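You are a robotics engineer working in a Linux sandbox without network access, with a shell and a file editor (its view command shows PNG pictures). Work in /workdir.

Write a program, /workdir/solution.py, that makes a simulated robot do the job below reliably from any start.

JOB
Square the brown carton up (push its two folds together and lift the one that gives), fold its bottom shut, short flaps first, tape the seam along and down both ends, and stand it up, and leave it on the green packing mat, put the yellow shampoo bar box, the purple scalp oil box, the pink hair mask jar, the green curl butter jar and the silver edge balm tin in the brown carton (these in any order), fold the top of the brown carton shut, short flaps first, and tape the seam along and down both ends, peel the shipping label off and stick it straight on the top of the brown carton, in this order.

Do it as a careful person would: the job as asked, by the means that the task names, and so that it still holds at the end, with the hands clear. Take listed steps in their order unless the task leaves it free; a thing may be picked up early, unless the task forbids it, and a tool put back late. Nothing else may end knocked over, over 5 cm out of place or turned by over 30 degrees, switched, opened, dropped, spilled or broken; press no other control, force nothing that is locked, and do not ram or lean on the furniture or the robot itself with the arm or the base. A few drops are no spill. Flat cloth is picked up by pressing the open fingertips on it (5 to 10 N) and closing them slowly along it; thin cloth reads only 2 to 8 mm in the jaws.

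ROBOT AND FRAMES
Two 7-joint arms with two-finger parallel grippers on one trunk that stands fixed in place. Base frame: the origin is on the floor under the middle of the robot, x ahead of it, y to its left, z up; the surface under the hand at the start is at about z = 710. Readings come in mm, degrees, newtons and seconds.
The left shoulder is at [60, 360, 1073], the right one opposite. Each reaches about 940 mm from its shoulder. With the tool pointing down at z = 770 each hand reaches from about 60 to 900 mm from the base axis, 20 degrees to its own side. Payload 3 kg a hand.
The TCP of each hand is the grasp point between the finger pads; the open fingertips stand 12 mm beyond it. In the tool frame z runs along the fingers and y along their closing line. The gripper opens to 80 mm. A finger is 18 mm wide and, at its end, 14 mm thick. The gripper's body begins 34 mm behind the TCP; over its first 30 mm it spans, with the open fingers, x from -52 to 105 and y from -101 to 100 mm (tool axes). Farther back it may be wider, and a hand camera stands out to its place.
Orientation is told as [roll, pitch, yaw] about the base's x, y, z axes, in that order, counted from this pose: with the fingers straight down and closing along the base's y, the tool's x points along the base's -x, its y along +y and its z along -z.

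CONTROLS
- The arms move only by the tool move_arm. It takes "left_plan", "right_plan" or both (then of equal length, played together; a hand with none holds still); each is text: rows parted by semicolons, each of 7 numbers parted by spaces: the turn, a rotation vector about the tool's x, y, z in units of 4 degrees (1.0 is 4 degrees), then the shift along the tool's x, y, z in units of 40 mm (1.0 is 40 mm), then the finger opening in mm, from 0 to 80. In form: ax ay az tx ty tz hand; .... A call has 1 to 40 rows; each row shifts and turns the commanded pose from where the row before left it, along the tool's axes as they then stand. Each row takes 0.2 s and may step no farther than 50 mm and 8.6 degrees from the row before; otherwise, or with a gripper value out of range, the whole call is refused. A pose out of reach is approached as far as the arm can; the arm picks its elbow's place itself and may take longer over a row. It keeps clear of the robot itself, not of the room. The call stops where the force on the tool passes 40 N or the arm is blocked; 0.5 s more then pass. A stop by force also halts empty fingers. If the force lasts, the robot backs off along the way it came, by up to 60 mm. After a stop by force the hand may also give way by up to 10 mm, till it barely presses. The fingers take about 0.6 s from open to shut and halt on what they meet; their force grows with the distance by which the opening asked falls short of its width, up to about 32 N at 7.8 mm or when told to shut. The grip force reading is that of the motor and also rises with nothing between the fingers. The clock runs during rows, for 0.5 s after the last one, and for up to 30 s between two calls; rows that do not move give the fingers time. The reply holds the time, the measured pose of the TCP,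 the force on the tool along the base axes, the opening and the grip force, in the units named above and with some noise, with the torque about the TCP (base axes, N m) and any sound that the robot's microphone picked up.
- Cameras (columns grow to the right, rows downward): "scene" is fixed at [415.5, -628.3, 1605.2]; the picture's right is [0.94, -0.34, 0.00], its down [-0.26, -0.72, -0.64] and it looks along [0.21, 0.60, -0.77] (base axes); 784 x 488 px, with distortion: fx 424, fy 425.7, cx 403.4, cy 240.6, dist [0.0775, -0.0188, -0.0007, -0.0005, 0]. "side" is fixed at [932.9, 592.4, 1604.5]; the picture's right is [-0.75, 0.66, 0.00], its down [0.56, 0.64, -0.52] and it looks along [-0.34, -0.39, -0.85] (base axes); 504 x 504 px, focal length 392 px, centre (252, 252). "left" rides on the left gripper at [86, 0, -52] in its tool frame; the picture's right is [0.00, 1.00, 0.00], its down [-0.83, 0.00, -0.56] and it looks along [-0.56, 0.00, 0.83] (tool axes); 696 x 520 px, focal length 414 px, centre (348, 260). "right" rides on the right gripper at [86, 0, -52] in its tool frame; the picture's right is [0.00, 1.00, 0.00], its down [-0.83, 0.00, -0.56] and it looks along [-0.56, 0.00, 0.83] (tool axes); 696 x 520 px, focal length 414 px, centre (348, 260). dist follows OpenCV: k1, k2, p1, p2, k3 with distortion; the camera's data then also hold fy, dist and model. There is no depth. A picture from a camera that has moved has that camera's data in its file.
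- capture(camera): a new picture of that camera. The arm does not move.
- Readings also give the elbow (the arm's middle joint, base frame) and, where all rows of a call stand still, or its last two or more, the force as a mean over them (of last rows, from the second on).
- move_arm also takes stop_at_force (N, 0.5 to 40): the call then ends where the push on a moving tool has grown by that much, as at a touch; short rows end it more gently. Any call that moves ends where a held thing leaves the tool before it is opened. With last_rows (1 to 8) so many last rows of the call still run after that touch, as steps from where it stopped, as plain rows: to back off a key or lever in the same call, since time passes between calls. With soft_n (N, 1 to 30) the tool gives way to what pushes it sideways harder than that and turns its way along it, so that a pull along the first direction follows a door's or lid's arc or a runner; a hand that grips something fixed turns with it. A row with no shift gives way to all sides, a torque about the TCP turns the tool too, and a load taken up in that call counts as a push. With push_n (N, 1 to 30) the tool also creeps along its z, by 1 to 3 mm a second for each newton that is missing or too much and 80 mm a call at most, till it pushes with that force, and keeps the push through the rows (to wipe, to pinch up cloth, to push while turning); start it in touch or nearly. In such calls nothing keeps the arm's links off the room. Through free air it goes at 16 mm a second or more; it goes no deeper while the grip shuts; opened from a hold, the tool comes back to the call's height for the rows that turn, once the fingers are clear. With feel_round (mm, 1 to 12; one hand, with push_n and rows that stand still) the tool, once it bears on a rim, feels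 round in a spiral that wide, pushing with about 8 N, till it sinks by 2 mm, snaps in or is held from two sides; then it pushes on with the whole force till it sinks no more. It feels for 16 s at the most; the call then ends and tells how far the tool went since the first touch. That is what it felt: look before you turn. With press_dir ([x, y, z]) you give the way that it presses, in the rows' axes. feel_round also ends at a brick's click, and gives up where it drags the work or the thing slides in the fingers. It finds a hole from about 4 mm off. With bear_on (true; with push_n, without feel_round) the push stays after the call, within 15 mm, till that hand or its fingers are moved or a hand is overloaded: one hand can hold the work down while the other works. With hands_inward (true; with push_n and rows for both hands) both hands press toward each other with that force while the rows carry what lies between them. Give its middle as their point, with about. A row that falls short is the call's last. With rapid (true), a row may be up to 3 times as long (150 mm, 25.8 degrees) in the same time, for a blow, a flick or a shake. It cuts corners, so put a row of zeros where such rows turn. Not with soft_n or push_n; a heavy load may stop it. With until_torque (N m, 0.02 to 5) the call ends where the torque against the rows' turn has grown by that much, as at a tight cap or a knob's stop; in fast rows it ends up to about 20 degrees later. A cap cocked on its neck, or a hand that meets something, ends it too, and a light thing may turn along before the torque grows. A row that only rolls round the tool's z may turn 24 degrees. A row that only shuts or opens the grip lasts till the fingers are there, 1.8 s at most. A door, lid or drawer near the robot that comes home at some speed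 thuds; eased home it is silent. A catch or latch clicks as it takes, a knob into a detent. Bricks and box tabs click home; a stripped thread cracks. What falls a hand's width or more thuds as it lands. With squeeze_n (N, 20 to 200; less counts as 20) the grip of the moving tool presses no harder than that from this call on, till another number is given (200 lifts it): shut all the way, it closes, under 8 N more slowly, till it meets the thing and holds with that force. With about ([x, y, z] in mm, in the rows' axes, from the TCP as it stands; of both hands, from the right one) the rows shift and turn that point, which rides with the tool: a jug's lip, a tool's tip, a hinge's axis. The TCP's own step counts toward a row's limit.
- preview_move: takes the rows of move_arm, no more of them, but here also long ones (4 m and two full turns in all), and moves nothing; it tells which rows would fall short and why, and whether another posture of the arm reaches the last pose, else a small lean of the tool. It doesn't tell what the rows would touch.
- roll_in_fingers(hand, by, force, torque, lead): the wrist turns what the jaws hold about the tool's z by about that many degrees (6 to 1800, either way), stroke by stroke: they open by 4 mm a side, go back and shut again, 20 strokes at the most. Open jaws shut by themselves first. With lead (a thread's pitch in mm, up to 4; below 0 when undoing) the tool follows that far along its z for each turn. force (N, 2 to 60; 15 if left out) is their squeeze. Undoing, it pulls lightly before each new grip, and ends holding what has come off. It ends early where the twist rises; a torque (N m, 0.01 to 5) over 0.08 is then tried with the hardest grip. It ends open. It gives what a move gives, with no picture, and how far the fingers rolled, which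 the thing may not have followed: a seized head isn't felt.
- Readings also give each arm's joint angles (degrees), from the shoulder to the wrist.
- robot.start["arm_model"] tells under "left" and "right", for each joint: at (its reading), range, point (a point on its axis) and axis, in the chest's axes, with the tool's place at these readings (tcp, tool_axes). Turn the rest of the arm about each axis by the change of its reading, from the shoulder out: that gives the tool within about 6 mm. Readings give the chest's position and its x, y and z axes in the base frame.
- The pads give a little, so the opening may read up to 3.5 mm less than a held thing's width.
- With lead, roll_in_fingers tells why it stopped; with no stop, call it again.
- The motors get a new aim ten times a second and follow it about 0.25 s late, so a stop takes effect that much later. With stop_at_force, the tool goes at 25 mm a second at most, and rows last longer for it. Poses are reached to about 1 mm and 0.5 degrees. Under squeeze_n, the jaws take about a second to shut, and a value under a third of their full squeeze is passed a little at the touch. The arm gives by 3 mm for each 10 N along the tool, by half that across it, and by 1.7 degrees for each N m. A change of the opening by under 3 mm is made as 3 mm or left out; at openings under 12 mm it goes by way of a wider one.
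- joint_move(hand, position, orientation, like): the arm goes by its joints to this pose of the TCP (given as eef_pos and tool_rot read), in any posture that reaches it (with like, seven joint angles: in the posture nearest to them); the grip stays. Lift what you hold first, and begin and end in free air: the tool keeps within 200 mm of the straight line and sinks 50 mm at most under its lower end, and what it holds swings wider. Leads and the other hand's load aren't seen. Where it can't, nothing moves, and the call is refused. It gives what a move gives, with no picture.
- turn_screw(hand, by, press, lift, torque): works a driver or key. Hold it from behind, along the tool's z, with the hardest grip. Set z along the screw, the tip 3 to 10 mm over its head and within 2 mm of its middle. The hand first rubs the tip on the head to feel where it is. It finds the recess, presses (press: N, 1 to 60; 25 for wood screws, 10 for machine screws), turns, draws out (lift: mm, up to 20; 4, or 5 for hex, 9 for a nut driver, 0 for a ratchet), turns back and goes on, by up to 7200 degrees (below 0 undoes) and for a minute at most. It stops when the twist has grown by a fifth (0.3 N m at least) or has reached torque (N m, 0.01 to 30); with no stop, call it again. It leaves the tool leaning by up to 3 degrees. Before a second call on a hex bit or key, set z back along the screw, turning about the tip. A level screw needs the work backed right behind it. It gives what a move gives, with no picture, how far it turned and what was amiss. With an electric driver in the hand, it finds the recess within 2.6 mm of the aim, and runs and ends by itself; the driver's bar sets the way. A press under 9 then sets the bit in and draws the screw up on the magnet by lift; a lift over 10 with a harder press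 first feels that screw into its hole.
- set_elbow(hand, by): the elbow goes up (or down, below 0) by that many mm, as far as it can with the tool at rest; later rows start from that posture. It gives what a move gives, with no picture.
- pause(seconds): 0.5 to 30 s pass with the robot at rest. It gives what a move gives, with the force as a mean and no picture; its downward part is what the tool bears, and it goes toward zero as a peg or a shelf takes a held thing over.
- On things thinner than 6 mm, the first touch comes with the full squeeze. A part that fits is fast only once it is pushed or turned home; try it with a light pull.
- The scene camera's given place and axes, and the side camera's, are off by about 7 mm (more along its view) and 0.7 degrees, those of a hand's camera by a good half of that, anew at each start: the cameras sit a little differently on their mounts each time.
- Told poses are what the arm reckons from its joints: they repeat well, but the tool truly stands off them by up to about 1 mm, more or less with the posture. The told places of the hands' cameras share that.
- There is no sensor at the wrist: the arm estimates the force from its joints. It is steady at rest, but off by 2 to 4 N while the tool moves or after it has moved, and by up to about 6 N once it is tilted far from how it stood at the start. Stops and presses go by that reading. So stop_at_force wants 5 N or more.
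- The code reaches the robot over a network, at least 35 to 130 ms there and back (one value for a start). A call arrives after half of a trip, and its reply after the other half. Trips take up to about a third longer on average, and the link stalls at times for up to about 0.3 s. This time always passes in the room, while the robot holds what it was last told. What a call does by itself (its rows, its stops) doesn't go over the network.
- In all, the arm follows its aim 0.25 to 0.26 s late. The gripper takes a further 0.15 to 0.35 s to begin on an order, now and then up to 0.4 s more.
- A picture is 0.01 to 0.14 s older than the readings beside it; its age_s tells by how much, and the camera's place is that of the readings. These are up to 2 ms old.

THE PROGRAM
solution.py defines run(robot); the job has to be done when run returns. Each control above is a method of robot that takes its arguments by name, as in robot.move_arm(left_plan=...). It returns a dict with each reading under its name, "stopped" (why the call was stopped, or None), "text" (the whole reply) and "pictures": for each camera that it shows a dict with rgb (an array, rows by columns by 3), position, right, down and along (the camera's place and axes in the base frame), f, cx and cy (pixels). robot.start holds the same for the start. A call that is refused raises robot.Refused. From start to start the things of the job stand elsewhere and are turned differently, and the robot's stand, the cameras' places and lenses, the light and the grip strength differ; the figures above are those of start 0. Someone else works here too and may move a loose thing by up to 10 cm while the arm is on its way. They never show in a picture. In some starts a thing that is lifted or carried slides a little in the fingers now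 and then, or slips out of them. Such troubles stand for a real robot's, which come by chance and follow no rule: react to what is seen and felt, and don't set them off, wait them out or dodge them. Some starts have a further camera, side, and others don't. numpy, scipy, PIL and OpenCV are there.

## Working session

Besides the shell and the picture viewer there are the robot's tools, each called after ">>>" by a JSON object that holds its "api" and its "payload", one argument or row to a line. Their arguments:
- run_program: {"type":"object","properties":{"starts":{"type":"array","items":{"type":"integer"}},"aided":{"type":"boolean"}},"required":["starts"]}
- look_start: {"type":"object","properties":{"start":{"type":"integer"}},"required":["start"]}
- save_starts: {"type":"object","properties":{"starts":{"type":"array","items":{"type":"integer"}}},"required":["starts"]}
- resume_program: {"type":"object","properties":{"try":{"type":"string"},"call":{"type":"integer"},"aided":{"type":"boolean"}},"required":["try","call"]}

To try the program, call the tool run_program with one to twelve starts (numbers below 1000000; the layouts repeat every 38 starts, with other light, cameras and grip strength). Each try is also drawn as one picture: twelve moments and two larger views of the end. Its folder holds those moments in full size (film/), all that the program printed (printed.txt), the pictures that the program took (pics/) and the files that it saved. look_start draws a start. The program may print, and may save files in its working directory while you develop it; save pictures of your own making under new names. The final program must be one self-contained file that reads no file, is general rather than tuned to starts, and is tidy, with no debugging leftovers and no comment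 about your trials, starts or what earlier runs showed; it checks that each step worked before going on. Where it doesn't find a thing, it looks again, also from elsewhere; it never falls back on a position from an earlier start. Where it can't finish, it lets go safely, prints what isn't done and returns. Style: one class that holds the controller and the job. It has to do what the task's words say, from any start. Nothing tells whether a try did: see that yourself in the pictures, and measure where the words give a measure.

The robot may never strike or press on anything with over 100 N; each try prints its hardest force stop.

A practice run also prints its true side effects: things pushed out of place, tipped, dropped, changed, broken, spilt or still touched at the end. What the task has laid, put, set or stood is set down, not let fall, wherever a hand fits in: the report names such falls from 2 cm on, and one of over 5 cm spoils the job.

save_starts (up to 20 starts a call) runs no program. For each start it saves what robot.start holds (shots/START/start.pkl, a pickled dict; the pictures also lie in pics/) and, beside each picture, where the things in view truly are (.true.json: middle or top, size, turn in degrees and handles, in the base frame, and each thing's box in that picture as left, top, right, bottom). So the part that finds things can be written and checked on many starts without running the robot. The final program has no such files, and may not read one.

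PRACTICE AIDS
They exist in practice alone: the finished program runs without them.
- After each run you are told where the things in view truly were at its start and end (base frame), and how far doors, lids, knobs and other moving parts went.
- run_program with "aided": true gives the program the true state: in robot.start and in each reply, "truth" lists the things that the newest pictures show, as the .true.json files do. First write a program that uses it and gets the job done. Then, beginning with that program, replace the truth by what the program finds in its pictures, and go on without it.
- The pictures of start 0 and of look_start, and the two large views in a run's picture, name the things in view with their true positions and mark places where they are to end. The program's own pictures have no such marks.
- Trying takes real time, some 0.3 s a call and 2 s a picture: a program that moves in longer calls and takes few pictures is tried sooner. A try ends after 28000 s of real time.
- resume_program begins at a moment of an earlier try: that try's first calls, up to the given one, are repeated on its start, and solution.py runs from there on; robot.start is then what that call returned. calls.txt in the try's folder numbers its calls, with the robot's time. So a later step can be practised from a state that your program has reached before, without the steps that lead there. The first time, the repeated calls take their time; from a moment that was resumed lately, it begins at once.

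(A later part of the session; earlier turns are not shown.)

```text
truly, parts that move: brown carton back bottom flap turns from 90 (shut) to 0 (open) degrees: 0 at the start, -2.6 to 90.3 on the way, 90 at the end; brown carton right bottom flap turns from 90 (shut) to 0 (open) degrees: -0 at the start, -0 to 154.7 on the way, 89.7 at the end; brown carton back wall turns from 90 (shut) to 0 (open) degrees: 178 at the start, 45 to 178 on the way, 92.6 at the end; brown carton left bottom flap turns from 90 (shut) to 0 (open) degrees: 0 at the start, 0 to 148.5 on the way, 89.7 at the end; brown carton front bottom flap turns from 90 (shut) to 0 (open) degrees: 0 at the start, -1.2 to 90.3 on the way, 90 at the end; brown carton left wall turns from 90 (shut) to 0 (open) degrees: 2 at the start, 2 to 135 on the way, 87.4 at the end; brown carton right wall turns from 90 (shut) to 0 (open) degrees: 2 at the start, 2 to 135 on the way, 87.4 at the end; brown carton right top flap turns from 90 (shut) to 0 (open) degrees: -0 at the start, -141.7 to 104.6 on the way, 89.9 at the end
The carton is packed, taped and labelled.

start 152: the program ran to its end; ended at 511 s after 280 calls; force stops 0; side effects: none; picture: runs/088_start152/film.png
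truly, at the start (base frame, mm): brown carton middle [675.0, 123.0, 714.0], turned -85.0 degrees; green packing mat top [660.0, 55.0, 712.0], turned -90.0 degrees; yellow shampoo bar box middle [687.0, 489.0, 725.0], turned -23.0 degrees; brown carton inside top [631.0, 119.0, 790.0], turned -85.0 degrees; purple scalp oil box middle [729.0, 384.0, 727.0], turned -65.0 degrees; pink hair mask jar middle [592.0, 341.0, 731.0], turned 34.0 degrees; green curl butter jar middle [403.0, 332.0, 731.0], turned 111.0 degrees; silver edge balm tin middle [920.0, 211.0, 724.0], turned 70.0 degrees; shipping label middle [706.0, -417.0, 785.0], turned -95.0 degrees; brown carton back bottom flap middle [600.0, -34.0, 723.0], turned to 0.0 degrees (shut 90.0, open 0.0); brown carton right bottom flap middle [607.0, -64.0, 716.0], turned to -0.0 degrees (shut 90.0, open 0.0); brown carton back wall middle [689.0, -26.0, 723.0], turned to 178.0 degrees (shut 90.0, open 0.0); brown carton front bottom flap middle [586.0, 115.0, 714.0], turned to 0.0 degrees (shut 90.0, open 0.0); brown carton right wall middle [692.0, -56.0, 716.0], turned to 2.0 degrees (shut 90.0, open 0.0); red tape gun middle [620.0, -250.0, 739.0], turned 0.0 degrees; brown carton left bottom flap middle [588.0, 146.0, 720.0], turned to 0.0 degrees (shut 90.0, open 0.0)
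truly, at the end (base frame, mm): brown carton middle [573.0, -5.0, 764.0], turned 89.0 degrees; green packing mat top [660.0, 55.0, 712.0], turned -90.0 degrees; yellow shampoo bar box middle [687.0, 489.0, 725.0], turned -23.0 degrees; brown carton inside top [650.0, -7.0, 720.0], turned 89.0 degrees; purple scalp oil box middle [729.0, 384.0, 727.0], turned -65.0 degrees; pink hair mask jar middle [592.0, 341.0, 731.0], turned 34.0 degrees; green curl butter jar middle [403.0, 332.0, 731.0], turned 111.0 degrees; silver edge balm tin middle [920.0, 211.0, 724.0], turned 70.0 degrees; shipping label middle [706.0, -417.0, 785.0], turned -95.0 degrees; brown carton left top flap middle [650.0, -148.0, 816.0], turned to -82.5 degrees (shut 90.0, open 0.0); brown carton right top flap middle [651.0, 141.0, 817.0], turned to -81.2 degrees (shut 90.0, open 0.0); red tape gun middle [621.0, -249.0, 739.0], turned 0.0 degrees; brown carton front top flap middle [566.0, -5.0, 852.0], turned to -11.4 degrees (shut 90.0, open 0.0); brown carton left wall middle [649.0, -110.0, 764.0], turned to 87.4 degrees (shut 90.0, open 0.0); brown carton right wall middle [652.0, 103.0, 764.0], turned to 87.4 degrees (shut 90.0, open 0.0); brown carton back top flap middle [734.0, -2.0, 853.0], turned to -11.0 degrees (shut 90.0, open 0.0)
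truly, parts that move: brown carton back bottom flap turns from 90 (shut) to 0 (open) degrees: 0 at the start, -2 to 90.3 on the way, 90.2 at the end; brown carton right bottom flap turns from 90 (shut) to 0 (open) degrees: -0 at the start, -0 to 154.6 on the way, 89.7 at the end; brown carton back wall turns from 90 (shut) to 0 (open) degrees: 178 at the start, 45 to 178 on the way, 92.6 at the end; brown carton front bottom flap turns from 90 (shut) to 0 (open) degrees: 0 at the start, -0.9 to 90.3 on the way, 90.2 at the end; brown carton right wall turns from 90 (shut) to 0 (open) degrees: 2 at the start, 2 to 135 on the way, 87.4 at the end; brown carton left bottom flap turns from 90 (shut) to 0 (open) degrees: 0 at the start, 0 to 151.9 on the way, 89.8 at the end; brown carton left wall turns from 90 (shut) to 0 (open) degrees: 2 at the start, 2 to 135 on the way, 87.4 at the end; brown carton right top flap turns from 90 (shut) to 0 (open) degrees: -0 at the start, -140.9 to -0 on the way, -81.2 at the end
411  (stopped in row 3 (left hand): the force on the tool changed by as much a ('pick', 1460)
438  (stopped in row 3 (left hand): the force on the tool changed by as much a ('pick', 1460)
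464  (stopped in row 3 (left hand): the force on the tool changed by as much a ('pick', 1460)
492  (stopped in row 3 (left hand): the force on the tool changed by as much a ('pick', 1460)
Stopped, as a hand did not get where it was sent (stopped in row 3 (left hand): the force on the tool changed by as much as was asked; the commanded pose now lies on the row's line, as far along as the tool got). Not done: put the goods in, fold the top, tape the top, stick the label on, leave the carton on the mat.

start 153: the program ran to its end; ended at 956 s after 551 calls; force stops 0; side effects: none; picture: runs/088_start153/film.png
truly, at the start (base frame, mm): green packing mat top [760.0, 155.0, 712.0], turned -90.0 degrees; yellow shampoo bar box middle [585.0, 519.0, 725.0], turned 135.0 degrees; brown carton inside top [673.0, 281.0, 790.0], turned -147.0 degrees; purple scalp oil box middle [792.0, 544.0, 727.0], turned -161.0 degrees; pink hair mask jar middle [881.0, 450.0, 731.0], turned 81.0 degrees; green curl butter jar middle [654.0, 613.0, 731.0], turned 45.0 degrees; silver edge balm tin middle [782.0, 408.0, 724.0], turned 80.0 degrees; shipping label middle [651.0, -298.0, 785.0], turned -99.0 degrees; brown carton back top flap middle [620.0, 87.0, 723.0], turned to 0.0 degrees (shut 90.0, open 0.0); brown carton right top flap middle [592.0, 74.0, 716.0], turned to -0.0 degrees (shut 90.0, open 0.0); brown carton back wall middle [571.0, 162.0, 723.0], turned to 178.0 degrees (shut 90.0, open 0.0); brown carton front top flap middle [745.0, 169.0, 714.0], turned to 0.0 degrees (shut 90.0, open 0.0); brown carton right bottom flap middle [500.0, 216.0, 716.0], turned to -0.0 degrees (shut 90.0, open 0.0); brown carton back bottom flap middle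 [523.0, 236.0, 723.0], turned to 0.0 degrees (shut 90.0, open 0.0); brown carton left top flap middle [769.0, 188.0, 720.0], turned to 0.0 degrees (shut 90.0, open 0.0); red tape gun middle [806.0, -146.0, 739.0], turned -4.0 degrees
truly, at the end (base frame, mm): brown carton middle [680.0, 5.0, 764.0], turned -175.0 degrees; green packing mat top [760.0, 155.0, 712.0], turned -90.0 degrees; yellow shampoo bar box middle [601.0, 81.0, 734.0], turned -84.0 degrees; brown carton inside top [672.0, 82.0, 720.0], turned -175.0 degrees; purple scalp oil box middle [672.0, 91.0, 774.0], turned 96.0 degrees; pink hair mask jar middle [672.0, 88.0, 736.0], turned -49.0 degrees; green curl butter jar middle [606.0, 82.0, 770.0], turned 141.0 degrees; silver edge balm tin middle [729.0, 95.0, 733.0], turned 174.0 degrees; shipping label middle [651.0, -298.0, 785.0], turned -99.0 degrees; brown carton back top flap middle [661.0, 127.0, 838.0], turned to 52.8 degrees (shut 90.0, open 0.0); brown carton front top flap middle [677.0, 36.0, 838.0], turned to 53.1 degrees (shut 90.0, open 0.0); brown carton back wall middle [658.0, 158.0, 764.0], turned to 92.6 degrees (shut 90.0, open 0.0); brown carton right top flap middle [600.0, 76.0, 812.0], turned to 88.8 degrees (shut 90.0, open 0.0); label feeder middle [677.0, -302.0, 747.0], turned -99.0 degrees; brown carton left top flap middle [738.0, 86.0, 812.0], turned to 88.8 degrees (shut 90.0, open 0.0); red tape gun middle [814.0, -9.0, 762.0], turned -164.0 degrees
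truly, parts that move: brown carton back top flap turns from 90 (shut) to 0 (open) degrees: 0 at the start, -34.5 to 90.3 on the way, 52.8 at the end; brown carton right top flap turns from 90 (shut) to 0 (open) degrees: -0 at the start, -141.6 to 104 on the way, 88.8 at the end; brown carton back wall turns from 90 (shut) to 0 (open) degrees: 178 at the start, 45 to 178 on the way, 92.6 at the end; brown carton front top flap turns from 90 (shut) to 0 (open) degrees: 0 at the start, -33.4 to 90.5 on the way, 53.1 at the end; brown carton right bottom flap turns from 90 (shut) to 0 (open) degrees: -0 at the start, -0 to 154.3 on the way, 89.7 at the end; brown carton back bottom flap turns from 90 (shut) to 0 (open) degrees: 0 at the start, -1.9 to 90.3 on the way, 90 at the end; brown carton left top flap turns from 90 (shut) to 0 (open) degrees: 0 at the start, -141.4 to 131.6 on the way, 88.8 at the end; brown carton front bottom flap turns from 90 (shut) to 0 (open) degrees: 0 at the start, -1.1 to 90.3 on the way, 90 at the end
691  (out of reach) ('tape_seam', 1251)
734 undone tape_seam
758 the tape gun is nowhere to be seen ('seek', 1710)
786 the tape gun is nowhere to be seen ('seek', 1710)
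813 the tape gun is nowhere to be seen ('seek', 1710)
817 the tape gun is nowhere to be seen ('take_gun', 1197)
842 undone tape_seam
868 the tape gun is nowhere to be seen ('seek', 1710)
895 the tape gun is nowhere to be seen ('seek', 1710)
922 the tape gun is nowhere to be seen ('seek', 1710)
926 the tape gun is nowhere to be seen ('take_gun', 1197)
953 undone tape_seam
Stopped, as the tape gun is nowhere to be seen. Not done: tape the top, stick the label on, leave the carton on the mat.

start 154: the program ran to its end; ended at 925 s after 481 calls; force stops 0; side effects: none; picture: runs/088_start154/film.png
truly, at the start (base frame, mm): brown carton middle [637.0, 166.0, 714.0], turned -97.0 degrees; green packing mat top [610.0, 105.0, 712.0], turned -90.0 degrees; yellow shampoo bar box middle [767.0, 472.0, 725.0], turned 104.0 degrees; brown carton inside top [593.0, 172.0, 790.0], turned -97.0 degrees; purple scalp oil box middle [629.0, 429.0, 727.0], turned -55.0 degrees; pink hair mask jar middle [377.0, 135.0, 731.0], turned -26.0 degrees; green curl butter jar middle [537.0, 554.0, 731.0], turned 9.0 degrees; silver edge balm tin middle [344.0, 316.0, 724.0], turned -122.0 degrees; shipping label middle [611.0, -358.0, 785.0], turned -96.0 degrees; brown carton back bottom flap middle [530.0, 29.0, 723.0], turned to 0.0 degrees (shut 90.0, open 0.0); brown carton back wall middle [618.0, 17.0, 723.0], turned to 178.0 degrees (shut 90.0, open 0.0); red tape gun middle [555.0, -192.0, 739.0], turned -3.0 degrees; brown carton back top flap middle [706.0, 6.0, 723.0], turned to 0.0 degrees (shut 90.0, open 0.0); brown carton front bottom flap middle [549.0, 177.0, 714.0], turned to 0.0 degrees (shut 90.0, open 0.0); brown carton left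 bottom flap middle [557.0, 207.0, 720.0], turned to 0.0 degrees (shut 90.0, open 0.0); brown carton left wall middle [641.0, 196.0, 720.0], turned to 2.0 degrees (shut 90.0, open 0.0)
truly, at the end (base frame, mm): brown carton middle [618.0, -47.0, 764.0], turned -178.0 degrees; green packing mat top [610.0, 105.0, 712.0], turned -90.0 degrees; yellow shampoo bar box middle [544.0, 36.0, 734.0], turned -87.0 degrees; brown carton inside top [616.0, 30.0, 720.0], turned -178.0 degrees; purple scalp oil box middle [620.0, 35.0, 774.0], turned 91.0 degrees; pink hair mask jar middle [617.0, 37.0, 736.0], turned 68.0 degrees; green curl butter jar middle [549.0, 33.0, 770.0], turned 102.0 degrees; silver edge balm tin middle [676.0, 38.0, 733.0], turned -26.0 degrees; shipping label middle [601.0, 0.0, 817.0], turned -89.0 degrees; brown carton front top flap middle [617.0, -9.0, 815.0], turned to 90.2 degrees (shut 90.0, open 0.0); red tape gun middle [560.0, -191.0, 739.0], turned -2.0 degrees; brown carton back top flap middle [608.0, 68.0, 815.0], turned to 90.2 degrees (shut 90.0, open 0.0); brown carton back wall middle [607.0, 106.0, 764.0], turned to 92.6 degrees (shut 90.0, open 0.0); brown carton right top flap middle [544.0, 29.0, 811.0], turned to 89.9 degrees (shut 90.0, open 0.0); label feeder middle [637.0, -361.0, 747.0], turned -96.0 degrees; brown carton left top flap middle [681.0, 30.0, 811.0], turned to 89.9 degrees (shut 90.0, open 0.0)
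truly, parts that move: brown carton back bottom flap turns from 90 (shut) to 0 (open) degrees: 0 at the start, -2.4 to 90.3 on the way, 90 at the end; brown carton back wall turns from 90 (shut) to 0 (open) degrees: 178 at the start, 45 to 178 on the way, 92.6 at the end; brown carton back top flap turns from 90 (shut) to 0 (open) degrees: 0 at the start, -33.9 to 90.3 on the way, 90.2 at the end; brown carton front bottom flap turns from 90 (shut) to 0 (open) degrees: 0 at the start, -1.3 to 90.3 on the way, 90 at the end; brown carton left bottom flap turns from 90 (shut) to 0 (open) degrees: 0 at the start, 0 to 153.6 on the way, 89.7 at the end; brown carton left wall turns from 90 (shut) to 0 (open) degrees: 2 at the start, 2 to 135 on the way, 87.4 at the end; brown carton right bottom flap turns from 90 (shut) to 0 (open) degrees: -0 at the start, -0 to 152.8 on the way, 89.7 at the end; brown carton right wall turns from 90 (shut) to 0 (open) degrees: 2 at the start, 2 to 135 on the way, 87.4 at the end
413  (stopped in row 16 (left hand): the held thing left the tool; the command ('carry', 1446)
504  (stopped in row 3 (left hand): the force on the tool changed by as much a ('pick', 1460)
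569  (stopped in row 4 (left hand): the held thing left the tool; the commande ('carry', 1446)
The carton is packed, taped and labelled.

start 155: the program ran to its end; ended at 573 s after 357 calls; force stops 1, the hardest at 41 N; side effects: none; picture: runs/088_start155/film.png
truly, at the start (base frame, mm): brown carton middle [625.0, 136.0, 714.0], turned -84.0 degrees; green packing mat top [610.0, 105.0, 712.0], turned -90.0 degrees; yellow shampoo bar box middle [650.0, 475.0, 725.0], turned 120.0 degrees; brown carton inside top [580.0, 131.0, 790.0], turned -84.0 degrees; purple scalp oil box middle [739.0, 345.0, 728.0], turned 96.0 degrees; pink hair mask jar middle [489.0, 379.0, 731.0], turned -72.0 degrees; green curl butter jar middle [755.0, 495.0, 731.0], turned -111.0 degrees; silver edge balm tin middle [624.0, 353.0, 724.0], turned -87.0 degrees; shipping label middle [552.0, -367.0, 785.0], turned -92.0 degrees; brown carton back bottom flap middle [552.0, -23.0, 723.0], turned to 0.0 degrees (shut 90.0, open 0.0); brown carton back wall middle [641.0, -14.0, 723.0], turned to 178.0 degrees (shut 90.0, open 0.0); brown carton left bottom flap middle [537.0, 156.0, 720.0], turned to 0.0 degrees (shut 90.0, open 0.0); red tape gun middle [615.0, -194.0, 739.0], turned -8.0 degrees; brown carton front bottom flap middle [536.0, 126.0, 714.0], turned to 0.0 degrees (shut 90.0, open 0.0); brown carton left wall middle [621.0, 165.0, 720.0], turned to 2.0 degrees (shut 90.0, open 0.0); brown carton back top flap middle [729.0, -4.0, 723.0], turned to 0.0 degrees (shut 90.0, open 0.0)
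truly, at the end (base frame, mm): brown carton middle [631.0, -11.0, 838.0], turned -9.0 degrees; green packing mat top [610.0, 105.0, 712.0], turned -90.0 degrees; yellow shampoo bar box middle [650.0, 475.0, 725.0], turned 120.0 degrees; brown carton inside top [643.0, 65.0, 883.0], turned -9.0 degrees; purple scalp oil box middle [739.0, 345.0, 728.0], turned 96.0 degrees; pink hair mask jar middle [489.0, 379.0, 731.0], turned -72.0 degrees; green curl butter jar middle [755.0, 495.0, 731.0], turned -111.0 degrees; silver edge balm tin middle [624.0, 353.0, 724.0], turned -87.0 degrees; shipping label middle [552.0, -367.0, 785.0], turned -92.0 degrees; brown carton back bottom flap middle [655.0, 102.0, 889.0], turned to 90.3 degrees (shut 90.0, open 0.0); brown carton left bottom flap middle [578.0, 74.0, 883.0], turned to 93.2 degrees (shut 90.0, open 0.0); brown carton back wall middle [662.0, 140.0, 838.0], turned to 92.4 degrees (shut 90.0, open 0.0); brown carton left wall middle [541.0, 82.0, 838.0], turned to 87.6 degrees (shut 90.0, open 0.0); brown carton front bottom flap middle [637.0, 27.0, 889.0], turned to 90.4 degrees (shut 90.0, open 0.0); brown carton right bottom flap middle [714.0, 55.0, 885.0], turned to 90.5 degrees (shut 90.0, open 0.0); red tape gun middle [527.0, -79.0, 761.0], turned -25.0 degrees
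truly, parts that move: brown carton back bottom flap turns from 90 (shut) to 0 (open) degrees: 0 at the start, -1.8 to 90.4 on the way, 90.3 at the end; brown carton back wall turns from 90 (shut) to 0 (open) degrees: 178 at the start, 52.7 to 178 on the way, 92.4 at the end; brown carton left bottom flap turns from 90 (shut) to 0 (open) degrees: 0 at the start, -0.1 to 159.1 on the way, 93.2 at the end; brown carton front bottom flap turns from 90 (shut) to 0 (open) degrees: 0 at the start, -1.7 to 90.4 on the way, 90.4 at the end; brown carton left wall turns from 90 (shut) to 0 (open) degrees: 2 at the start, 2 to 127.3 on the way, 87.6 at the end; brown carton back top flap turns from 90 (shut) to 0 (open) degrees: 0 at the start, 0 to 0 on the way, -0 at the end; brown carton right bottom flap turns from 90 (shut) to 0 (open) degrees: -0 at the start, -1.9 to 146.2 on the way, 90.5 at the end; brown carton right wall turns from 90 (shut) to 0 (open) degrees: 2 at the start, 2 to 127.3 on the way, 87.6 at the end
121  (stopped in row 4 (right hand): the force on the tool passed its limit at ('fold_shorts', 1092)
129 undone fold_shorts
152  (out of reach) ('pinch_longs', 1102)
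164 undone carry
284  (stopped in row 9 (right hand): the held thing left the tool; the command ('put_down', 786)
325 undone tape_seam
350 the tape gun is nowhere to be seen ('seek', 1710)
377 the tape gun is nowhere to be seen ('seek', 1710)
404 the tape gun is nowhere to be seen ('seek', 1710)
408 the tape gun is nowhere to be seen ('take_gun', 1197)
447 undone tape_seam
472 the tape gun is nowhere to be seen ('seek', 1710)
499 the tape gun is nowhere to be seen ('seek', 1710)
526 the tape gun is nowhere to be seen ('seek', 1710)
530 the tape gun is nowhere to be seen ('take_gun', 1197)
570 undone tape_seam
Stopped, as the tape gun is nowhere to be seen. Not done: tape the bottom, stand the carton up, put the goods in, fold the top, tape the top, stick the label on, leave the carton on the mat.

start 156: the program ran to its end; ended at 896 s after 471 calls; force stops 0; side effects: none; picture: runs/088_start156/film.png
truly, at the start (base frame, mm): brown carton middle [503.0, -34.0, 715.0], turned -174.0 degrees; green packing mat top [610.0, -45.0, 712.0], turned -90.0 degrees; yellow shampoo bar box middle [499.0, 333.0, 725.0], turned -167.0 degrees; brown carton inside top [496.0, 10.0, 792.0], turned -174.0 degrees; purple scalp oil box middle [753.0, 284.0, 727.0], turned 96.0 degrees; pink hair mask jar middle [686.0, 390.0, 731.0], turned -170.0 degrees; green curl butter jar middle [460.0, 235.0, 731.0], turned -87.0 degrees; silver edge balm tin middle [615.0, 210.0, 724.0], turned -23.0 degrees; shipping label middle [511.0, -519.0, 785.0], turned -91.0 degrees; brown carton left top flap middle [541.0, -116.0, 723.0], turned to 0.0 degrees (shut 90.0, open 0.0); brown carton front top flap middle [512.0, -123.0, 715.0], turned to 0.2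 degrees (shut 90.0, open 0.0); red tape gun middle [598.0, -348.0, 739.0], turned 1.0 degrees; brown carton left wall middle [533.0, -31.0, 723.0], turned to 2.0 degrees (shut 90.0, open 0.0); carton leaflet middle [894.0, -138.0, 843.0], turned -98.0 degrees; brown carton left bottom flap middle [525.0, 53.0, 722.0], turned to 0.0 degrees (shut 90.0, open 0.0); brown carton front bottom flap middle [494.0, 54.0, 715.0], turned to 0.0 degrees (shut 90.0, open 0.0)
truly, at the end (base frame, mm): brown carton middle [609.0, -140.0, 764.0], turned 180.0 degrees; green packing mat top [610.0, -45.0, 712.0], turned -90.0 degrees; yellow shampoo bar box middle [542.0, -55.0, 734.0], turned -89.0 degrees; brown carton inside top [609.0, -64.0, 720.0], turned 180.0 degrees; purple scalp oil box middle [614.0, -54.0, 774.0], turned -90.0 degrees; pink hair mask jar middle [613.0, -54.0, 736.0], turned -80.0 degrees; green curl butter jar middle [546.0, -53.0, 770.0], turned 3.0 degrees; silver edge balm tin middle [672.0, -54.0, 733.0], turned -41.0 degrees; shipping label middle [612.0, -98.0, 817.0], turned -90.0 degrees; brown carton back top flap middle [608.0, -25.0, 815.0], turned to 90.1 degrees (shut 90.0, open 0.0); brown carton front top flap middle [609.0, -102.0, 815.0], turned to 90.3 degrees (shut 90.0, open 0.0); red tape gun middle [601.0, -357.0, 739.0], turned 0.0 degrees; brown carton back wall middle [608.0, 13.0, 764.0], turned to 90.8 degrees (shut 90.0, open 0.0); brown carton right top flap middle [540.0, -63.0, 811.0], turned to 89.9 degrees (shut 90.0, open 0.0); brown carton left top flap middle [677.0, -64.0, 811.0], turned to 89.9 degrees (shut 90.0, open 0.0); brown carton right wall middle [502.0, -63.0, 764.0], turned to 89.2 degrees (shut 90.0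, open 0.0)
truly, parts that move: brown carton left top flap turns from 90 (shut) to 0 (open) degrees: 0 at the start, -140.6 to 128.8 on the way, 89.9 at the end; brown carton front top flap turns from 90 (shut) to 0 (open) degrees: 0.2 at the start, -34 to 91 on the way, 90.3 at the end; brown carton left wall turns from 90 (shut) to 0 (open) degrees: 2 at the start, 2 to 135 on the way, 89.2 at the end; brown carton left bottom flap turns from 90 (shut) to 0 (open) degrees: 0 at the start, 0 to 151.1 on the way, 89.7 at the end; brown carton front bottom flap turns from 90 (shut) to 0 (open) degrees: 0 at the start, -1.2 to 90.5 on the way, 90 at the end; brown carton back bottom flap turns from 90 (shut) to 0 (open) degrees: 0 at the start, -1.5 to 90.5 on the way, 90 at the end; brown carton right bottom flap turns from 90 (shut) to 0 (open) degrees: 0 at the start, 0 to 154.3 on the way, 89.7 at the end; brown carton back wall turns from 90 (shut) to 0 (open) degrees: 178 at the start, 45 to 178 on the way, 90.8 at the end
409  (stopped in row 6 (left hand): the held thing left the tool; the commande ('load', 1500)
The carton is packed, taped and labelled.

start 157: the program ran to its end; ended at 839 s after 433 calls; force stops 1, the hardest at 40 N; side effects: none; picture: runs/088_start157/film.png
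truly, at the start (base frame, mm): brown carton middle [580.0, 96.0, 714.0], turned -147.0 degrees; green packing mat top [660.0, 55.0, 712.0], turned -90.0 degrees; yellow shampoo bar box middle [673.0, 339.0, 725.0], turned 61.0 degrees; brown carton inside top [555.0, 134.0, 791.0], turned -147.0 degrees; purple scalp oil box middle [375.0, 311.0, 727.0], turned -103.0 degrees; pink hair mask jar middle [553.0, 406.0, 731.0], turned -117.0 degrees; green curl butter jar middle [680.0, 501.0, 731.0], turned 107.0 degrees; silver edge balm tin middle [779.0, 321.0, 724.0], turned 168.0 degrees; shipping label middle [718.0, -403.0, 785.0], turned -78.0 degrees; brown carton left top flap middle [651.0, 42.0, 720.0], turned to 0.0 degrees (shut 90.0, open 0.0); brown carton front top flap middle [628.0, 22.0, 714.0], turned to 0.0 degrees (shut 90.0, open 0.0); brown carton back top flap middle [503.0, -60.0, 723.0], turned to 0.0 degrees (shut 90.0, open 0.0); brown carton left wall middle [605.0, 113.0, 720.0], turned to 2.0 degrees (shut 90.0, open 0.0); brown carton right top flap middle [476.0, -73.0, 716.0], turned to -0.0 degrees (shut 90.0, open 0.0); brown carton back wall middle [454.0, 14.0, 723.0], turned to 178.0 degrees (shut 90.0, open 0.0); red tape gun middle [699.0, -247.0, 739.0], turned 1.0 degrees
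truly, at the end (base frame, mm): brown carton middle [642.0, -104.0, 764.0], turned 177.0 degrees; green packing mat top [660.0, 55.0, 712.0], turned -90.0 degrees; yellow shampoo bar box middle [576.0, -18.0, 734.0], turned 87.0 degrees; brown carton inside top [645.0, -27.0, 720.0], turned 177.0 degrees; purple scalp oil box middle [646.0, -13.0, 774.0], turned -89.0 degrees; pink hair mask jar middle [647.0, -20.0, 736.0], turned -29.0 degrees; green curl butter jar middle [580.0, -17.0, 770.0], turned -170.0 degrees; silver edge balm tin middle [706.0, -22.0, 733.0], turned -102.0 degrees; shipping label middle [640.0, -57.0, 817.0], turned -92.0 degrees; brown carton front top flap middle [643.0, -65.0, 815.0], turned to 90.3 degrees (shut 90.0, open 0.0); brown carton back top flap middle [640.0, 12.0, 815.0], turned to 90.2 degrees (shut 90.0, open 0.0); brown carton back wall middle [642.0, 50.0, 764.0], turned to 92.6 degrees (shut 90.0, open 0.0); red tape gun middle [705.0, -250.0, 739.0], turned 0.0 degrees; brown carton right top flap middle [573.0, -22.0, 811.0], turned to 89.9 degrees (shut 90.0, open 0.0); brown carton left top flap middle [710.0, -31.0, 811.0], turned to 89.9 degrees (shut 90.0, open 0.0); label feeder middle [744.0, -397.0, 747.0], turned -78.0 degrees
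truly, parts that move: brown carton left top flap turns from 90 (shut) to 0 (open) degrees: 0 at the start, -141 to 129.6 on the way, 89.9 at the end; brown carton front top flap turns from 90 (shut) to 0 (open) degrees: 0 at the start, -34.2 to 90.6 on the way, 90.3 at the end; brown carton back top flap turns from 90 (shut) to 0 (open) degrees: 0 at the start, -34.2 to 90.3 on the way, 90.2 at the end; brown carton left wall turns from 90 (shut) to 0 (open) degrees: 2 at the start, 2 to 135 on the way, 87.4 at the end; brown carton right top flap turns from 90 (shut) to 0 (open) degrees: -0 at the start, -143.1 to 104.8 on the way, 89.9 at the end; brown carton back wall turns from 90 (shut) to 0 (open) degrees: 178 at the start, 45 to 178 on the way, 92.6 at the end; brown carton back bottom flap turns from 90 (shut) to 0 (open) degrees: 0 at the start, -1 to 90.3 on the way, 90 at the end; brown carton front bottom flap turns from 90 (shut) to 0 (open) degrees: 0 at the start, -1.1 to 90.3 on the way, 90 at the end
512 the hand missed the green jar ('pick', 1463)
The carton is packed, taped and labelled.

start 158: the program ran to its end; ended at 815 s after 426 calls; force stops 0; side effects: none; picture: runs/088_start158/film.png
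truly, at the start (base frame, mm): brown carton middle [487.0, -74.0, 714.0], turned 135.0 degrees; green packing mat top [610.0, 5.0, 712.0], turned -90.0 degrees; yellow shampoo bar box middle [410.0, 311.0, 725.0], turned -150.0 degrees; brown carton inside top [517.0, -43.0, 791.0], turned 135.0 degrees; purple scalp oil box middle [760.0, 350.0, 727.0], turned -71.0 degrees; pink hair mask jar middle [713.0, 249.0, 731.0], turned -4.0 degrees; green curl butter jar middle [621.0, 450.0, 731.0], turned -30.0 degrees; silver edge balm tin middle [534.0, 427.0, 724.0], turned -2.0 degrees; shipping label middle [503.0, -446.0, 785.0], turned -79.0 degrees; brown carton left bottom flap middle [568.0, -36.0, 722.0], turned to 0.0 degrees (shut 90.0, open 0.0); red tape gun middle [566.0, -275.0, 739.0], turned -1.0 degrees; brown carton left wall middle [508.0, -95.0, 721.0], turned to 2.0 degrees (shut 90.0, open 0.0); brown carton front bottom flap middle [550.0, -12.0, 715.0], turned to 0.0 degrees (shut 90.0, open 0.0); carton leaflet middle [890.0, 8.0, 843.0], turned -83.0 degrees; brown carton left top flap middle [447.0, -155.0, 720.0], turned to 0.0 degrees (shut 90.0, open 0.0); brown carton front top flap middle [424.0, -137.0, 713.0], turned to 0.1 degrees (shut 90.0, open 0.0)
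truly, at the end (base frame, mm): brown carton middle [616.0, -132.0, 764.0], turned -178.0 degrees; green packing mat top [610.0, 5.0, 712.0], turned -90.0 degrees; yellow shampoo bar box middle [545.0, -49.0, 734.0], turned -88.0 degrees; brown carton inside top [613.0, -55.0, 720.0], turned -178.0 degrees; purple scalp oil box middle [620.0, -46.0, 774.0], turned 91.0 degrees; pink hair mask jar middle [616.0, -45.0, 736.0], turned 89.0 degrees; green curl butter jar middle [549.0, -47.0, 770.0], turned 62.0 degrees; silver edge balm tin middle [675.0, -44.0, 733.0], turned 89.0 degrees; shipping label middle [619.0, -86.0, 817.0], turned -88.0 degrees; red tape gun middle [566.0, -282.0, 739.0], turned -1.0 degrees; brown carton front top flap middle [614.0, -94.0, 815.0], turned to 90.2 degrees (shut 90.0, open 0.0); brown carton back top flap middle [610.0, -16.0, 815.0], turned to 90.2 degrees (shut 90.0, open 0.0); brown carton back wall middle [609.0, 22.0, 764.0], turned to 90.3 degrees (shut 90.0, open 0.0); brown carton right top flap middle [544.0, -57.0, 811.0], turned to 89.9 degrees (shut 90.0, open 0.0); label feeder middle [529.0, -441.0, 747.0], turned -79.0 degrees; brown carton left top flap middle [681.0, -52.0, 811.0], turned to 89.9 degrees (shut 90.0, open 0.0)
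truly, parts that move: brown carton left bottom flap turns from 90 (shut) to 0 (open) degrees: 0 at the start, 0 to 149.1 on the way, 89.7 at the end; brown carton left wall turns from 90 (shut) to 0 (open) degrees: 2 at the start, 2 to 135 on the way, 89.7 at the end; brown carton front bottom flap turns from 90 (shut) to 0 (open) degrees: 0 at the start, -1.3 to 90.6 on the way, 90 at the end; brown carton left top flap turns from 90 (shut) to 0 (open) degrees: 0 at the start, -133.1 to 131.2 on the way, 89.9 at the end; brown carton front top flap turns from 90 (shut) to 0 (open) degrees: 0.1 at the start, -33.6 to 90.9 on the way, 90.2 at the end; brown carton back bottom flap turns from 90 (shut) to 0 (open) degrees: 0 at the start, -2.5 to 90.7 on the way, 90 at the end; brown carton right bottom flap turns from 90 (shut) to 0 (open) degrees: -0 at the start, -0.1 to 155.7 on the way, 89.9 at the end; brown carton back wall turns from 90 (shut) to 0 (open) degrees: 178 at the start, 45 to 178 on the way, 90.3 at the end
The carton is packed, taped and labelled.

start 159: the program ran to its end; ended at 476 s after 301 calls; force stops 0; side effects: none; picture: runs/088_start159/film.png
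truly, at the start (base frame, mm): brown carton middle [778.0, 186.0, 714.0], turned 167.0 degrees; green packing mat top [710.0, 105.0, 712.0], turned -90.0 degrees; yellow shampoo bar box middle [610.0, 415.0, 725.0], turned 122.0 degrees; brown carton inside top [788.0, 229.0, 790.0], turned 167.0 degrees; purple scalp oil box middle [736.0, 415.0, 727.0], turned -127.0 degrees; pink hair mask jar middle [468.0, 290.0, 731.0], turned -50.0 degrees; green curl butter jar middle [587.0, 560.0, 731.0], turned -163.0 degrees; silver edge balm tin middle [893.0, 416.0, 724.0], turned 170.0 degrees; shipping label middle [662.0, -341.0, 785.0], turned -97.0 degrees; brown carton back top flap middle [612.0, 133.0, 723.0], turned to 0.0 degrees (shut 90.0, open 0.0); brown carton front top flap middle [758.0, 99.0, 714.0], turned to 0.0 degrees (shut 90.0, open 0.0); brown carton left top flap middle [788.0, 96.0, 720.0], turned to 0.0 degrees (shut 90.0, open 0.0); brown carton right top flap middle [584.0, 144.0, 716.0], turned to -0.0 degrees (shut 90.0, open 0.0); brown carton back wall middle [632.0, 220.0, 723.0], turned to 178.0 degrees (shut 90.0, open 0.0); brown carton left wall middle [807.0, 179.0, 720.0], turned to 2.0 degrees (shut 90.0, open 0.0); brown carton right wall middle [602.0, 226.0, 716.0], turned to 2.0 degrees (shut 90.0, open 0.0)
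truly, at the end (base frame, mm): brown carton middle [654.0, -55.0, 838.0], turned -2.0 degrees; green packing mat top [710.0, 105.0, 712.0], turned -90.0 degrees; yellow shampoo bar box middle [610.0, 415.0, 725.0], turned 122.0 degrees; brown carton inside top [657.0, 22.0, 883.0], turned -2.0 degrees; purple scalp oil box middle [736.0, 415.0, 727.0], turned -127.0 degrees; pink hair mask jar middle [468.0, 290.0, 731.0], turned -50.0 degrees; green curl butter jar middle [587.0, 560.0, 731.0], turned -163.0 degrees; silver edge balm tin middle [893.0, 416.0, 724.0], turned 170.0 degrees; shipping label middle [662.0, -341.0, 785.0], turned -97.0 degrees; brown carton front bottom flap middle [655.0, -24.0, 912.0], turned to 53.1 degrees (shut 90.0, open 0.0); brown carton back bottom flap middle [664.0, 68.0, 912.0], turned to 53.1 degrees (shut 90.0, open 0.0); brown carton back wall middle [665.0, 99.0, 838.0], turned to 91.9 degrees (shut 90.0, open 0.0); brown carton left bottom flap middle [591.0, 24.0, 886.0], turned to 88.6 degrees (shut 90.0, open 0.0); brown carton right bottom flap middle [728.0, 20.0, 885.0], turned to 89.9 degrees (shut 90.0, open 0.0); brown carton left wall middle [553.0, 26.0, 838.0], turned to 88.1 degrees (shut 90.0, open 0.0); label feeder middle [688.0, -344.0, 747.0], turned -97.0 degrees
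truly, parts that move: brown carton back top flap turns from 90 (shut) to 0 (open) degrees: 0 at the start, 0 to 0.6 on the way, 0.2 at the end; brown carton front top flap turns from 90 (shut) to 0 (open) degrees: 0 at the start, 0 to 2 on the way, 1.4 at the end; brown carton left top flap turns from 90 (shut) to 0 (open) degrees: 0 at the start, 0 to 0 on the way, 0 at the end; brown carton right top flap turns from 90 (shut) to 0 (open) degrees: -0 at the start, -0.2 to -0 on the way, -0 at the end; brown carton back wall turns from 90 (shut) to 0 (open) degrees: 178 at the start, 45 to 178 on the way, 91.9 at the end; brown carton left wall turns from 90 (shut) to 0 (open) degrees: 2 at the start, 2 to 135 on the way, 88.1 at the end; brown carton right wall turns from 90 (shut) to 0 (open) degrees: 2 at the start, 2 to 135 on the way, 88.1 at the end; brown carton right bottom flap turns from 90 (shut) to 0 (open) degrees: -0 at the start, -0.2 to 153.2 on the way, 89.9 at the end
230  (stopped in row 18 (right hand): the held thing left the tool; the comman ('tape_seam', 1251)
265 undone tape_seam
289 the tape gun is nowhere to be seen ('seek', 1710)
316 the tape gun is nowhere to be seen ('seek', 1710)
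343 the tape gun is nowhere to be seen ('seek', 1710)
348 the tape gun is nowhere to be seen ('take_gun', 1197)
368 undone tape_seam
393 the tape gun is nowhere to be seen ('seek', 1710)
420 the tape gun is nowhere to be seen ('seek', 1710)
448 the tape gun is nowhere to be seen ('seek', 1710)
452 the tape gun is nowhere to be seen ('take_gun', 1197)
472 undone tape_seam
Stopped, as the tape gun is nowhere to be seen. Not done: tape the bottom, stand the carton up, put the goods in, fold the top, tape the top, stick the label on, leave the carton on the mat.

start 160: the program ran to its end; ended at 886 s after 452 calls; force stops 0; side effects: none; picture: runs/088_start160/film.png
truly, at the start (base frame, mm): brown carton middle [483.0, 209.0, 714.0], turned -114.0 degrees; green packing mat top [610.0, 155.0, 712.0], turned -90.0 degrees; yellow shampoo bar box middle [403.0, 434.0, 725.0], turned 169.0 degrees; brown carton inside top [441.0, 227.0, 790.0], turned -114.0 degrees; purple scalp oil box middle [720.0, 446.0, 727.0], turned 123.0 degrees; pink hair mask jar middle [584.0, 609.0, 731.0], turned 128.0 degrees; green curl butter jar middle [457.0, 580.0, 731.0], turned 13.0 degrees; silver edge balm tin middle [773.0, 224.0, 725.0], turned -97.0 degrees; shipping label middle [507.0, -291.0, 785.0], turned -91.0 degrees; brown carton left bottom flap middle [417.0, 270.0, 720.0], turned to 0.0 degrees (shut 90.0, open 0.0); brown carton back top flap middle [505.0, 36.0, 723.0], turned to 0.0 degrees (shut 90.0, open 0.0); brown carton left wall middle [495.0, 236.0, 721.0], turned to 2.0 degrees (shut 90.0, open 0.0); brown carton front bottom flap middle [402.0, 244.0, 713.0], turned to 0.1 degrees (shut 90.0, open 0.0); brown carton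 front top flap middle [565.0, 173.0, 715.0], turned to 0.0 degrees (shut 90.0, open 0.0); red tape gun middle [631.0, -138.0, 739.0], turned 2.0 degrees; brown carton left top flap middle [573.0, 202.0, 722.0], turned to 0.0 degrees (shut 90.0, open 0.0)
truly, at the end (base frame, mm): brown carton middle [618.0, 3.0, 764.0], turned 179.0 degrees; green packing mat top [610.0, 155.0, 712.0], turned -90.0 degrees; yellow shampoo bar box middle [551.0, 89.0, 734.0], turned -89.0 degrees; purple scalp oil box middle [621.0, 88.0, 774.0], turned -90.0 degrees; pink hair mask jar middle [620.0, 89.0, 736.0], turned -142.0 degrees; green curl butter jar middle [555.0, 89.0, 770.0], turned 103.0 degrees; silver edge balm tin middle [679.0, 86.0, 733.0], turned 173.0 degrees; shipping label middle [606.0, 50.0, 817.0], turned -90.0 degrees; brown carton back top flap middle [613.0, 119.0, 815.0], turned to 90.2 degrees (shut 90.0, open 0.0); brown carton front top flap middle [618.0, 41.0, 815.0], turned to 90.3 degrees (shut 90.0, open 0.0); red tape gun middle [633.0, -147.0, 739.0], turned 1.0 degrees; brown carton back wall middle [613.0, 157.0, 764.0], turned to 92.5 degrees (shut 90.0, open 0.0); label feeder middle [533.0, -292.0, 747.0], turned -91.0 degrees; brown carton right top flap middle [547.0, 82.0, 811.0], turned to 89.9 degrees (shut 90.0, open 0.0); brown carton left top flap middle [684.0, 78.0, 811.0], turned to 89.9 degrees (shut 90.0, open 0.0); brown carton right wall middle [509.0, 81.0, 764.0], turned to 87.5 degrees (shut 90.0, open 0.0)
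truly, parts that move: brown carton left bottom flap turns from 90 (shut) to 0 (open) degrees: 0 at the start, 0 to 154.6 on the way, 89.7 at the end; brown carton back top flap turns from 90 (shut) to 0 (open) degrees: 0 at the start, -33.9 to 90.3 on the way, 90.2 at the end; brown carton left wall turns from 90 (shut) to 0 (open) degrees: 2 at the start, 2 to 135 on the way, 87.5 at the end; brown carton front bottom flap turns from 90 (shut) to 0 (open) degrees: 0.1 at the start, -1.1 to 90.3 on the way, 90 at the end; brown carton front top flap turns from 90 (shut) to 0 (open) degrees: 0 at the start, -33.9 to 90.6 on the way, 90.3 at the end; brown carton left top flap turns from 90 (shut) to 0 (open) degrees: 0 at the start, -141.8 to 130 on the way, 89.9 at the end; brown carton back wall turns from 90 (shut) to 0 (open) degrees: 178 at the start, 45 to 178 on the way, 92.5 at the end; brown carton back bottom flap turns from 90 (shut) to 0 (open) degrees: 0 at the start, -1.1 to 90.4 on the way, 90 at the end
81  (out of reach) ('stand_bottom_up', 1064)
The carton is packed, taped and labelled.
```

```bash
cd /workdir && for s in 153 155 159; do echo "=== $s"; grep -n "TROUBLE" runs/088_start$s/log.txt | head -4 | cut -c1-260; done; n=$(grep -n "TROUBLE" runs/088_start159/log.txt | head -1 | cut -d: -f1); sed -n "$((n-16)),$((n+22))p" runs/088_start159/log.txt | cut -c1-260
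```

```text
=== 153
341:TROUBLE a hand did not get where it was sent (out of reach) [('tape_seam', 1251)]
381:TROUBLE the tape gun is nowhere to be seen [('grab', 1182), ('see_gun', 956), ('seek', 1710)]
395:TROUBLE the tape gun is nowhere to be seen [('grab', 1182), ('see_gun', 956), ('seek', 1710)]
409:TROUBLE the tape gun is nowhere to be seen [('grab', 1182), ('see_gun', 956), ('seek', 1710)]
=== 155
57:TROUBLE a hand did not get where it was sent (stopped in row 4 (right hand): the force on the tool passed its limit at 41 N (the readings are from after the stop); the commanded pose is now the measured one) [('fold_shorts', 1092)]
75:TROUBLE a hand did not get where it was sent (out of reach) [('carry', 1126), ('pinch_longs', 1102)]
147:TROUBLE a hand did not get where it was sent (stopped in row 9 (right hand): the held thing left the tool; the commanded pose is now the measured one) [('tape_seam', 1283), ('put_gun_back', 1200), ('put_down', 786)]
180:TROUBLE the tape gun is nowhere to be seen [('grab', 1182), ('see_gun', 956), ('seek', 1710)]
=== 159
103:TROUBLE a hand did not get where it was sent (stopped in row 18 (right hand): the held thing left the tool; the commanded pose is now the measured one) [('tape_seam', 1251)]
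134:TROUBLE the tape gun is nowhere to be seen [('grab', 1182), ('see_gun', 956), ('seek', 1710)]
148:TROUBLE the tape gun is nowhere to be seen [('grab', 1182), ('see_gun', 956), ('seek', 1710)]
162:TROUBLE the tape gun is nowhere to be seen [('grab', 1182), ('see_gun', 956), ('seek', 1710)]
 199 #104 grab:1186          [628,262,1030] F[1,0,-1] M0.18 o80.0 | [744,-202,743] F[0,1,8] M-0.1 o22.9 C[655,-56,838] y-2 t90 bbf=52 ftf=2 rw=88 G[784,-185,742] t9 
 200 #105 grab:1193          [628,262,1030] F[1,0,-1] M0.17 o80.0 | [743,-205,778] F[-1,-1,-5] M0.18 o22.0 C[655,-56,838] y-2 t90 bbf=52 fbf=52 ftf=2 rw=88 G[783,-189,774] t14 
 204 #106 tape_seam:1244     [570,28,984] F[0,0,0] M0.24 o67.9 | [745,-205,928] F[-1,-2,-5] M0.25 o22.0 C[655,-56,838] y-2 t90 bbf=52 fbf=52 lbf=89 lw=88 rbf=90 G[785,-188,930] t0 
 205 #107 tape_seam:1247     [569,28,940] F[-1,0,2] M0.16 o67.9 | [745,-205,928] F[-1,-2,-5] M0.31 o22.0 C[655,-55,838] y-2 t90 bbf=52 fbf=54 lbf=88 lw=88 rbf=90 G[785,-188,930] t0 
 206 #108 tape_seam:1247     [569,28,938] F[-1,1,3] M0.17 o62.9 | [745,-205,928] F[-1,-2,-5] M0.3 o22.0 C[655,-55,838] y-2 t90 bbf=53 fbf=56 lbf=88 lw=88 rbf=90 G[785,-188,930] t0 
 208 #109 tape_seam:1247     [569,28,936] F[-2,1,3] M0.08 o58.0 | [745,-205,928] F[-1,-2,-5] M0.29 o22.0 C[655,-55,838] y-2 t90 bbf=57 fbf=60 lbf=88 lw=88 rbf=90 G[785,-188,930] t0 
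 209 #110 tape_seam:1247     [570,28,932] F[-1,1,3] M0.09 o53.0 | [745,-205,928] F[-1,-2,-5] M0.29 o22.0 C[655,-55,838] y-2 t90 bbf=62 fbf=64 lbf=89 lw=88 rbf=90 G[785,-188,930] t0 
 210 #111 tape_seam:1247     [570,28,927] F[-1,0,4] M0.07 o49.0 | [745,-205,928] F[-1,-2,-5] M0.28 o22.0 C[655,-54,838] y-2 t90 bbf=67 fbf=69 lbf=89 lw=88 rbf=90 G[785,-188,930] t0 
 212 #112 tape_seam:1247     [570,28,922] F[-1,0,6] M0.08 o45.0 | [745,-205,928] F[-1,-2,-5] M0.28 o22.0 C[655,-54,838] y-2 t90 bbf=73 fbf=74 lbf=89 lw=88 rbf=90 G[785,-188,930] t0 
 213 #113 bear_down:745      [569,28,906] F[0,0,12] M0.12 o39.4 | [745,-205,928] F[-1,-2,-5] M0.28 o22.0 C[655,-55,838] y-2 t90 bbf=90 fbf=90 lbf=90 lw=88 G[785,-189,930] t0 
 214 #114 bear_down:751      [569,28,906] F[-1,2,20] M0.14 o39.4 | [745,-205,928] F[-1,-2,-5] M0.28 o22.0 C[655,-55,838] y-2 t90 bbf=90 fbf=90 lbf=90 lw=88 G[785,-188,930] t0 
 216 #115 bear_down:751      [569,28,905] F[-2,2,22] M0.14 o39.4 | [745,-205,928] F[-1,-2,-5] M0.28 o22.0 C[655,-55,838] y-2 t90 bbf=90 fbf=90 lbf=90 lw=88 G[785,-188,930] t0 
 220 #116 tape_seam:1251     [569,27,908] F[0,0,6] M0.02 o39.7 | [827,-158,1061] F[0,0,-1] M0.41 o0.0 C[655,-56,838] y-2 t90 bbf=88 fbf=88 lbf=90 lw=88 rbf=90 heard: thud stopped in row 18 (right hand): the held thing left the tool; the commanded pose is now t
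      q [23,18,9,126,-49,19,72] [-15,50,28,67,56,69,73]
 227 #117 tape_seam:1280     [569,27,908] F[0,0,6] M0.01 o39.7 | [837,13,1045] F[0,-2,-1] M0.49 o0.0 C[655,-56,838] y-2 t90 bbf=88 fbf=88 lbf=90 lw=88 rbf=90 
 230 #118 tape_seam:1282     [570,228,1028] F[-1,1,0] M0.1 o40.0 | [852,-176,1100] F[1,0,-1] M0.47 o0.0 C[654,-55,838] y-2 t90 bbf=53 fbf=53 lbf=89 lw=88 rbf=90 
TROUBLE a hand did not get where it was sent (stopped in row 18 (right hand): the held thing left the tool; the commanded pose is now the measured one) [('tape_seam', 1251)]
 232 #119 draw_clear:793     [570,228,1028] F[-1,1,0] M0.12 o40.0 | [852,-176,1100] F[1,0,-1] M0.52 o0.0 C[654,-55,838] y-2 t90 bbf=53 fbf=53 lbf=89 lw=88 rbf=90 
 233 #120 draw_clear:802     [570,228,1028] F[-1,1,0] M0.12 o69.8 | [852,-176,1100] F[0,0,-1] M0.51 o30.1 C[654,-55,838] y-2 t90 bbf=53 fbf=53 lbf=89 lw=88 rbf=90 
 234 #121 draw_clear:803     [557,228,1055] F[0,1,0] M0.1 o69.8 | [850,-206,1109] F[-1,-1,0] M0.36 o30.1 C[654,-55,838] y-2 t90 bbf=53 fbf=53 lbf=89 lw=88 rbf=90 
 237 #122 step_back:830      [584,240,1049] F[0,0,0] M0.18 o80.0 | [770,-209,1080] F[-2,-2,-1] M0.27 o79.7 C[654,-55,838] y-2 t90 bbf=53 fbf=53 lbf=89 lw=88 rbf=90 rw=88 right hand out of reach, approached as far as the arm can: row 9 (row 9: joint 7 at its en
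      q [22,-8,-10,138,11,30,-34] [-6,20,14,103,75,39,118]
 240 #123 step_back:830      [626,258,1030] F[1,1,0] M0.17 o80.0 | [770,-209,1080] F[-3,-2,0] M0.21 o79.7 C[654,-55,838] y-2 t90 bbf=53 fbf=53 lbf=89 lw=88 rbf=90 
      JM [22,-8,-10,138,11,30,-34][-6,20,14,103,75,39,118] -> [114,-78,-79,113,-65,85,-42] [-6,20,14,103,75,39,118] 3.4
 246 #124 step_back:830      [626,259,1030] F[0,0,0] M0.1 o80.0 | [627,-211,1030] F[0,0,0] M0.06 o79.7 C[654,-55,838] y-2 t90 bbf=53 fbf=53 lbf=89 lw=88 rbf=90 
      JM [114,-78,-79,113,-65,85,-42][-6,20,14,103,75,39,118] -> [114,-78,-79,113,-65,85,-42] [-1,8,13,116,14,54,-86] 5.6
LOOK 31 ('bottom', 90, 90) [657,24] -1.6 skew 2 off [0,0] 1 C[654,-55,838] y-2 t90 bbf=53 fbf=53 lbf=89 lw=88 rbf=90
 250 #127 seam_is_taped:1294 [749,38,992] F[0,1,-1] M0.12 o80.0 | [627,-212,1030] F[0,0,0] M0.25 o79.7 C[654,-55,838] y-2 t90 bbf=53 fbf=53 lbf=89 rbf=90 rw=88 left hand out of reach, approached as far as the arm can: row 12 (row 12: joint 1 at its end (1 is a
      q [164,-76,-92,69,-81,89,-123] [-1,8,13,116,15,54,-86]
 254 #129 step_back:830      [626,258,1029] F[0,1,0] M0.09 o80.0 | [627,-211,1030] F[0,-1,-1] M0.1 o79.7 C[654,-55,838] y-2 t90 bbf=53 fbf=53 lbf=89 lw=88 rbf=90 
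 255 #130 step_back:830      [627,258,1030] F[0,0,-1] M0.07 o80.0 | [627,-211,1030] F[0,-1,-1] M0.1 o79.7 C[654,-55,838] y-2 t90 bbf=53 fbf=53 lbf=89 lw=88 rbf=90 
      JM [114,-78,-79,113,-65,85,-41][-1,8,13,116,15,54,-87] -> [114,-78,-79,113,-65,85,-42] [-1,8,13,116,15,54,-87] 0.9
 258 #131 seam_is_taped:1294 [513,28,1024] F[0,1,0] M0.25 o80.0 | [627,-211,1030] F[-2,-1,-1] M-0.06 o79.7 C[654,-55,838] y-2 t90 bbf=53 fbf=53 lbf=89 lw=88 rbf=90 
 261 #132 seam_is_taped:1294 [514,27,1024] F[0,0,1] M0.07 o80.0 | [627,-211,1030] F[-1,0,0] M-0.03 o79.7 C[654,-55,838] y-2 t90 bbf=53 fbf=53 lbf=89 lw=88 rbf=90 
      JM [136,-51,-85,122,-64,72,76][-1,8,13,116,15,54,-87] -> [45,2,-8,127,-9,43,42] [-1,8,13,116,15,54,-87] 3.6
 265 #134 step_back:830      [627,259,1031] F[1,1,-1] M0.23 o80.0 | [627,-211,1030] F[-2,0,0] M-0.1 o79.7 C[654,-55,838] y-2 t90 bbf=53 fbf=53 lbf=89 lw=88 rbf=90 
UNDONE tape_seam
 268 #135 seek:935           [626,259,1031] F[1,0,-1] M0.28 o80.0 | [740,-194,985] F[0,0,0] M0.18 o79.7 C[654,-55,838] y-2 t90 bbf=53 fbf=53 lbf=89 rbf=90 rw=88 
 270 #137 seek:935           [626,259,1031] F[1,0,-1] M0.25 o80.0 | [620,-194,985] F[0,-1,0] M0.13 o79.7 C[654,-55,838] y-2 t90 bbf=53 fbf=53 lbf=89 lw=88 rbf=90 
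```

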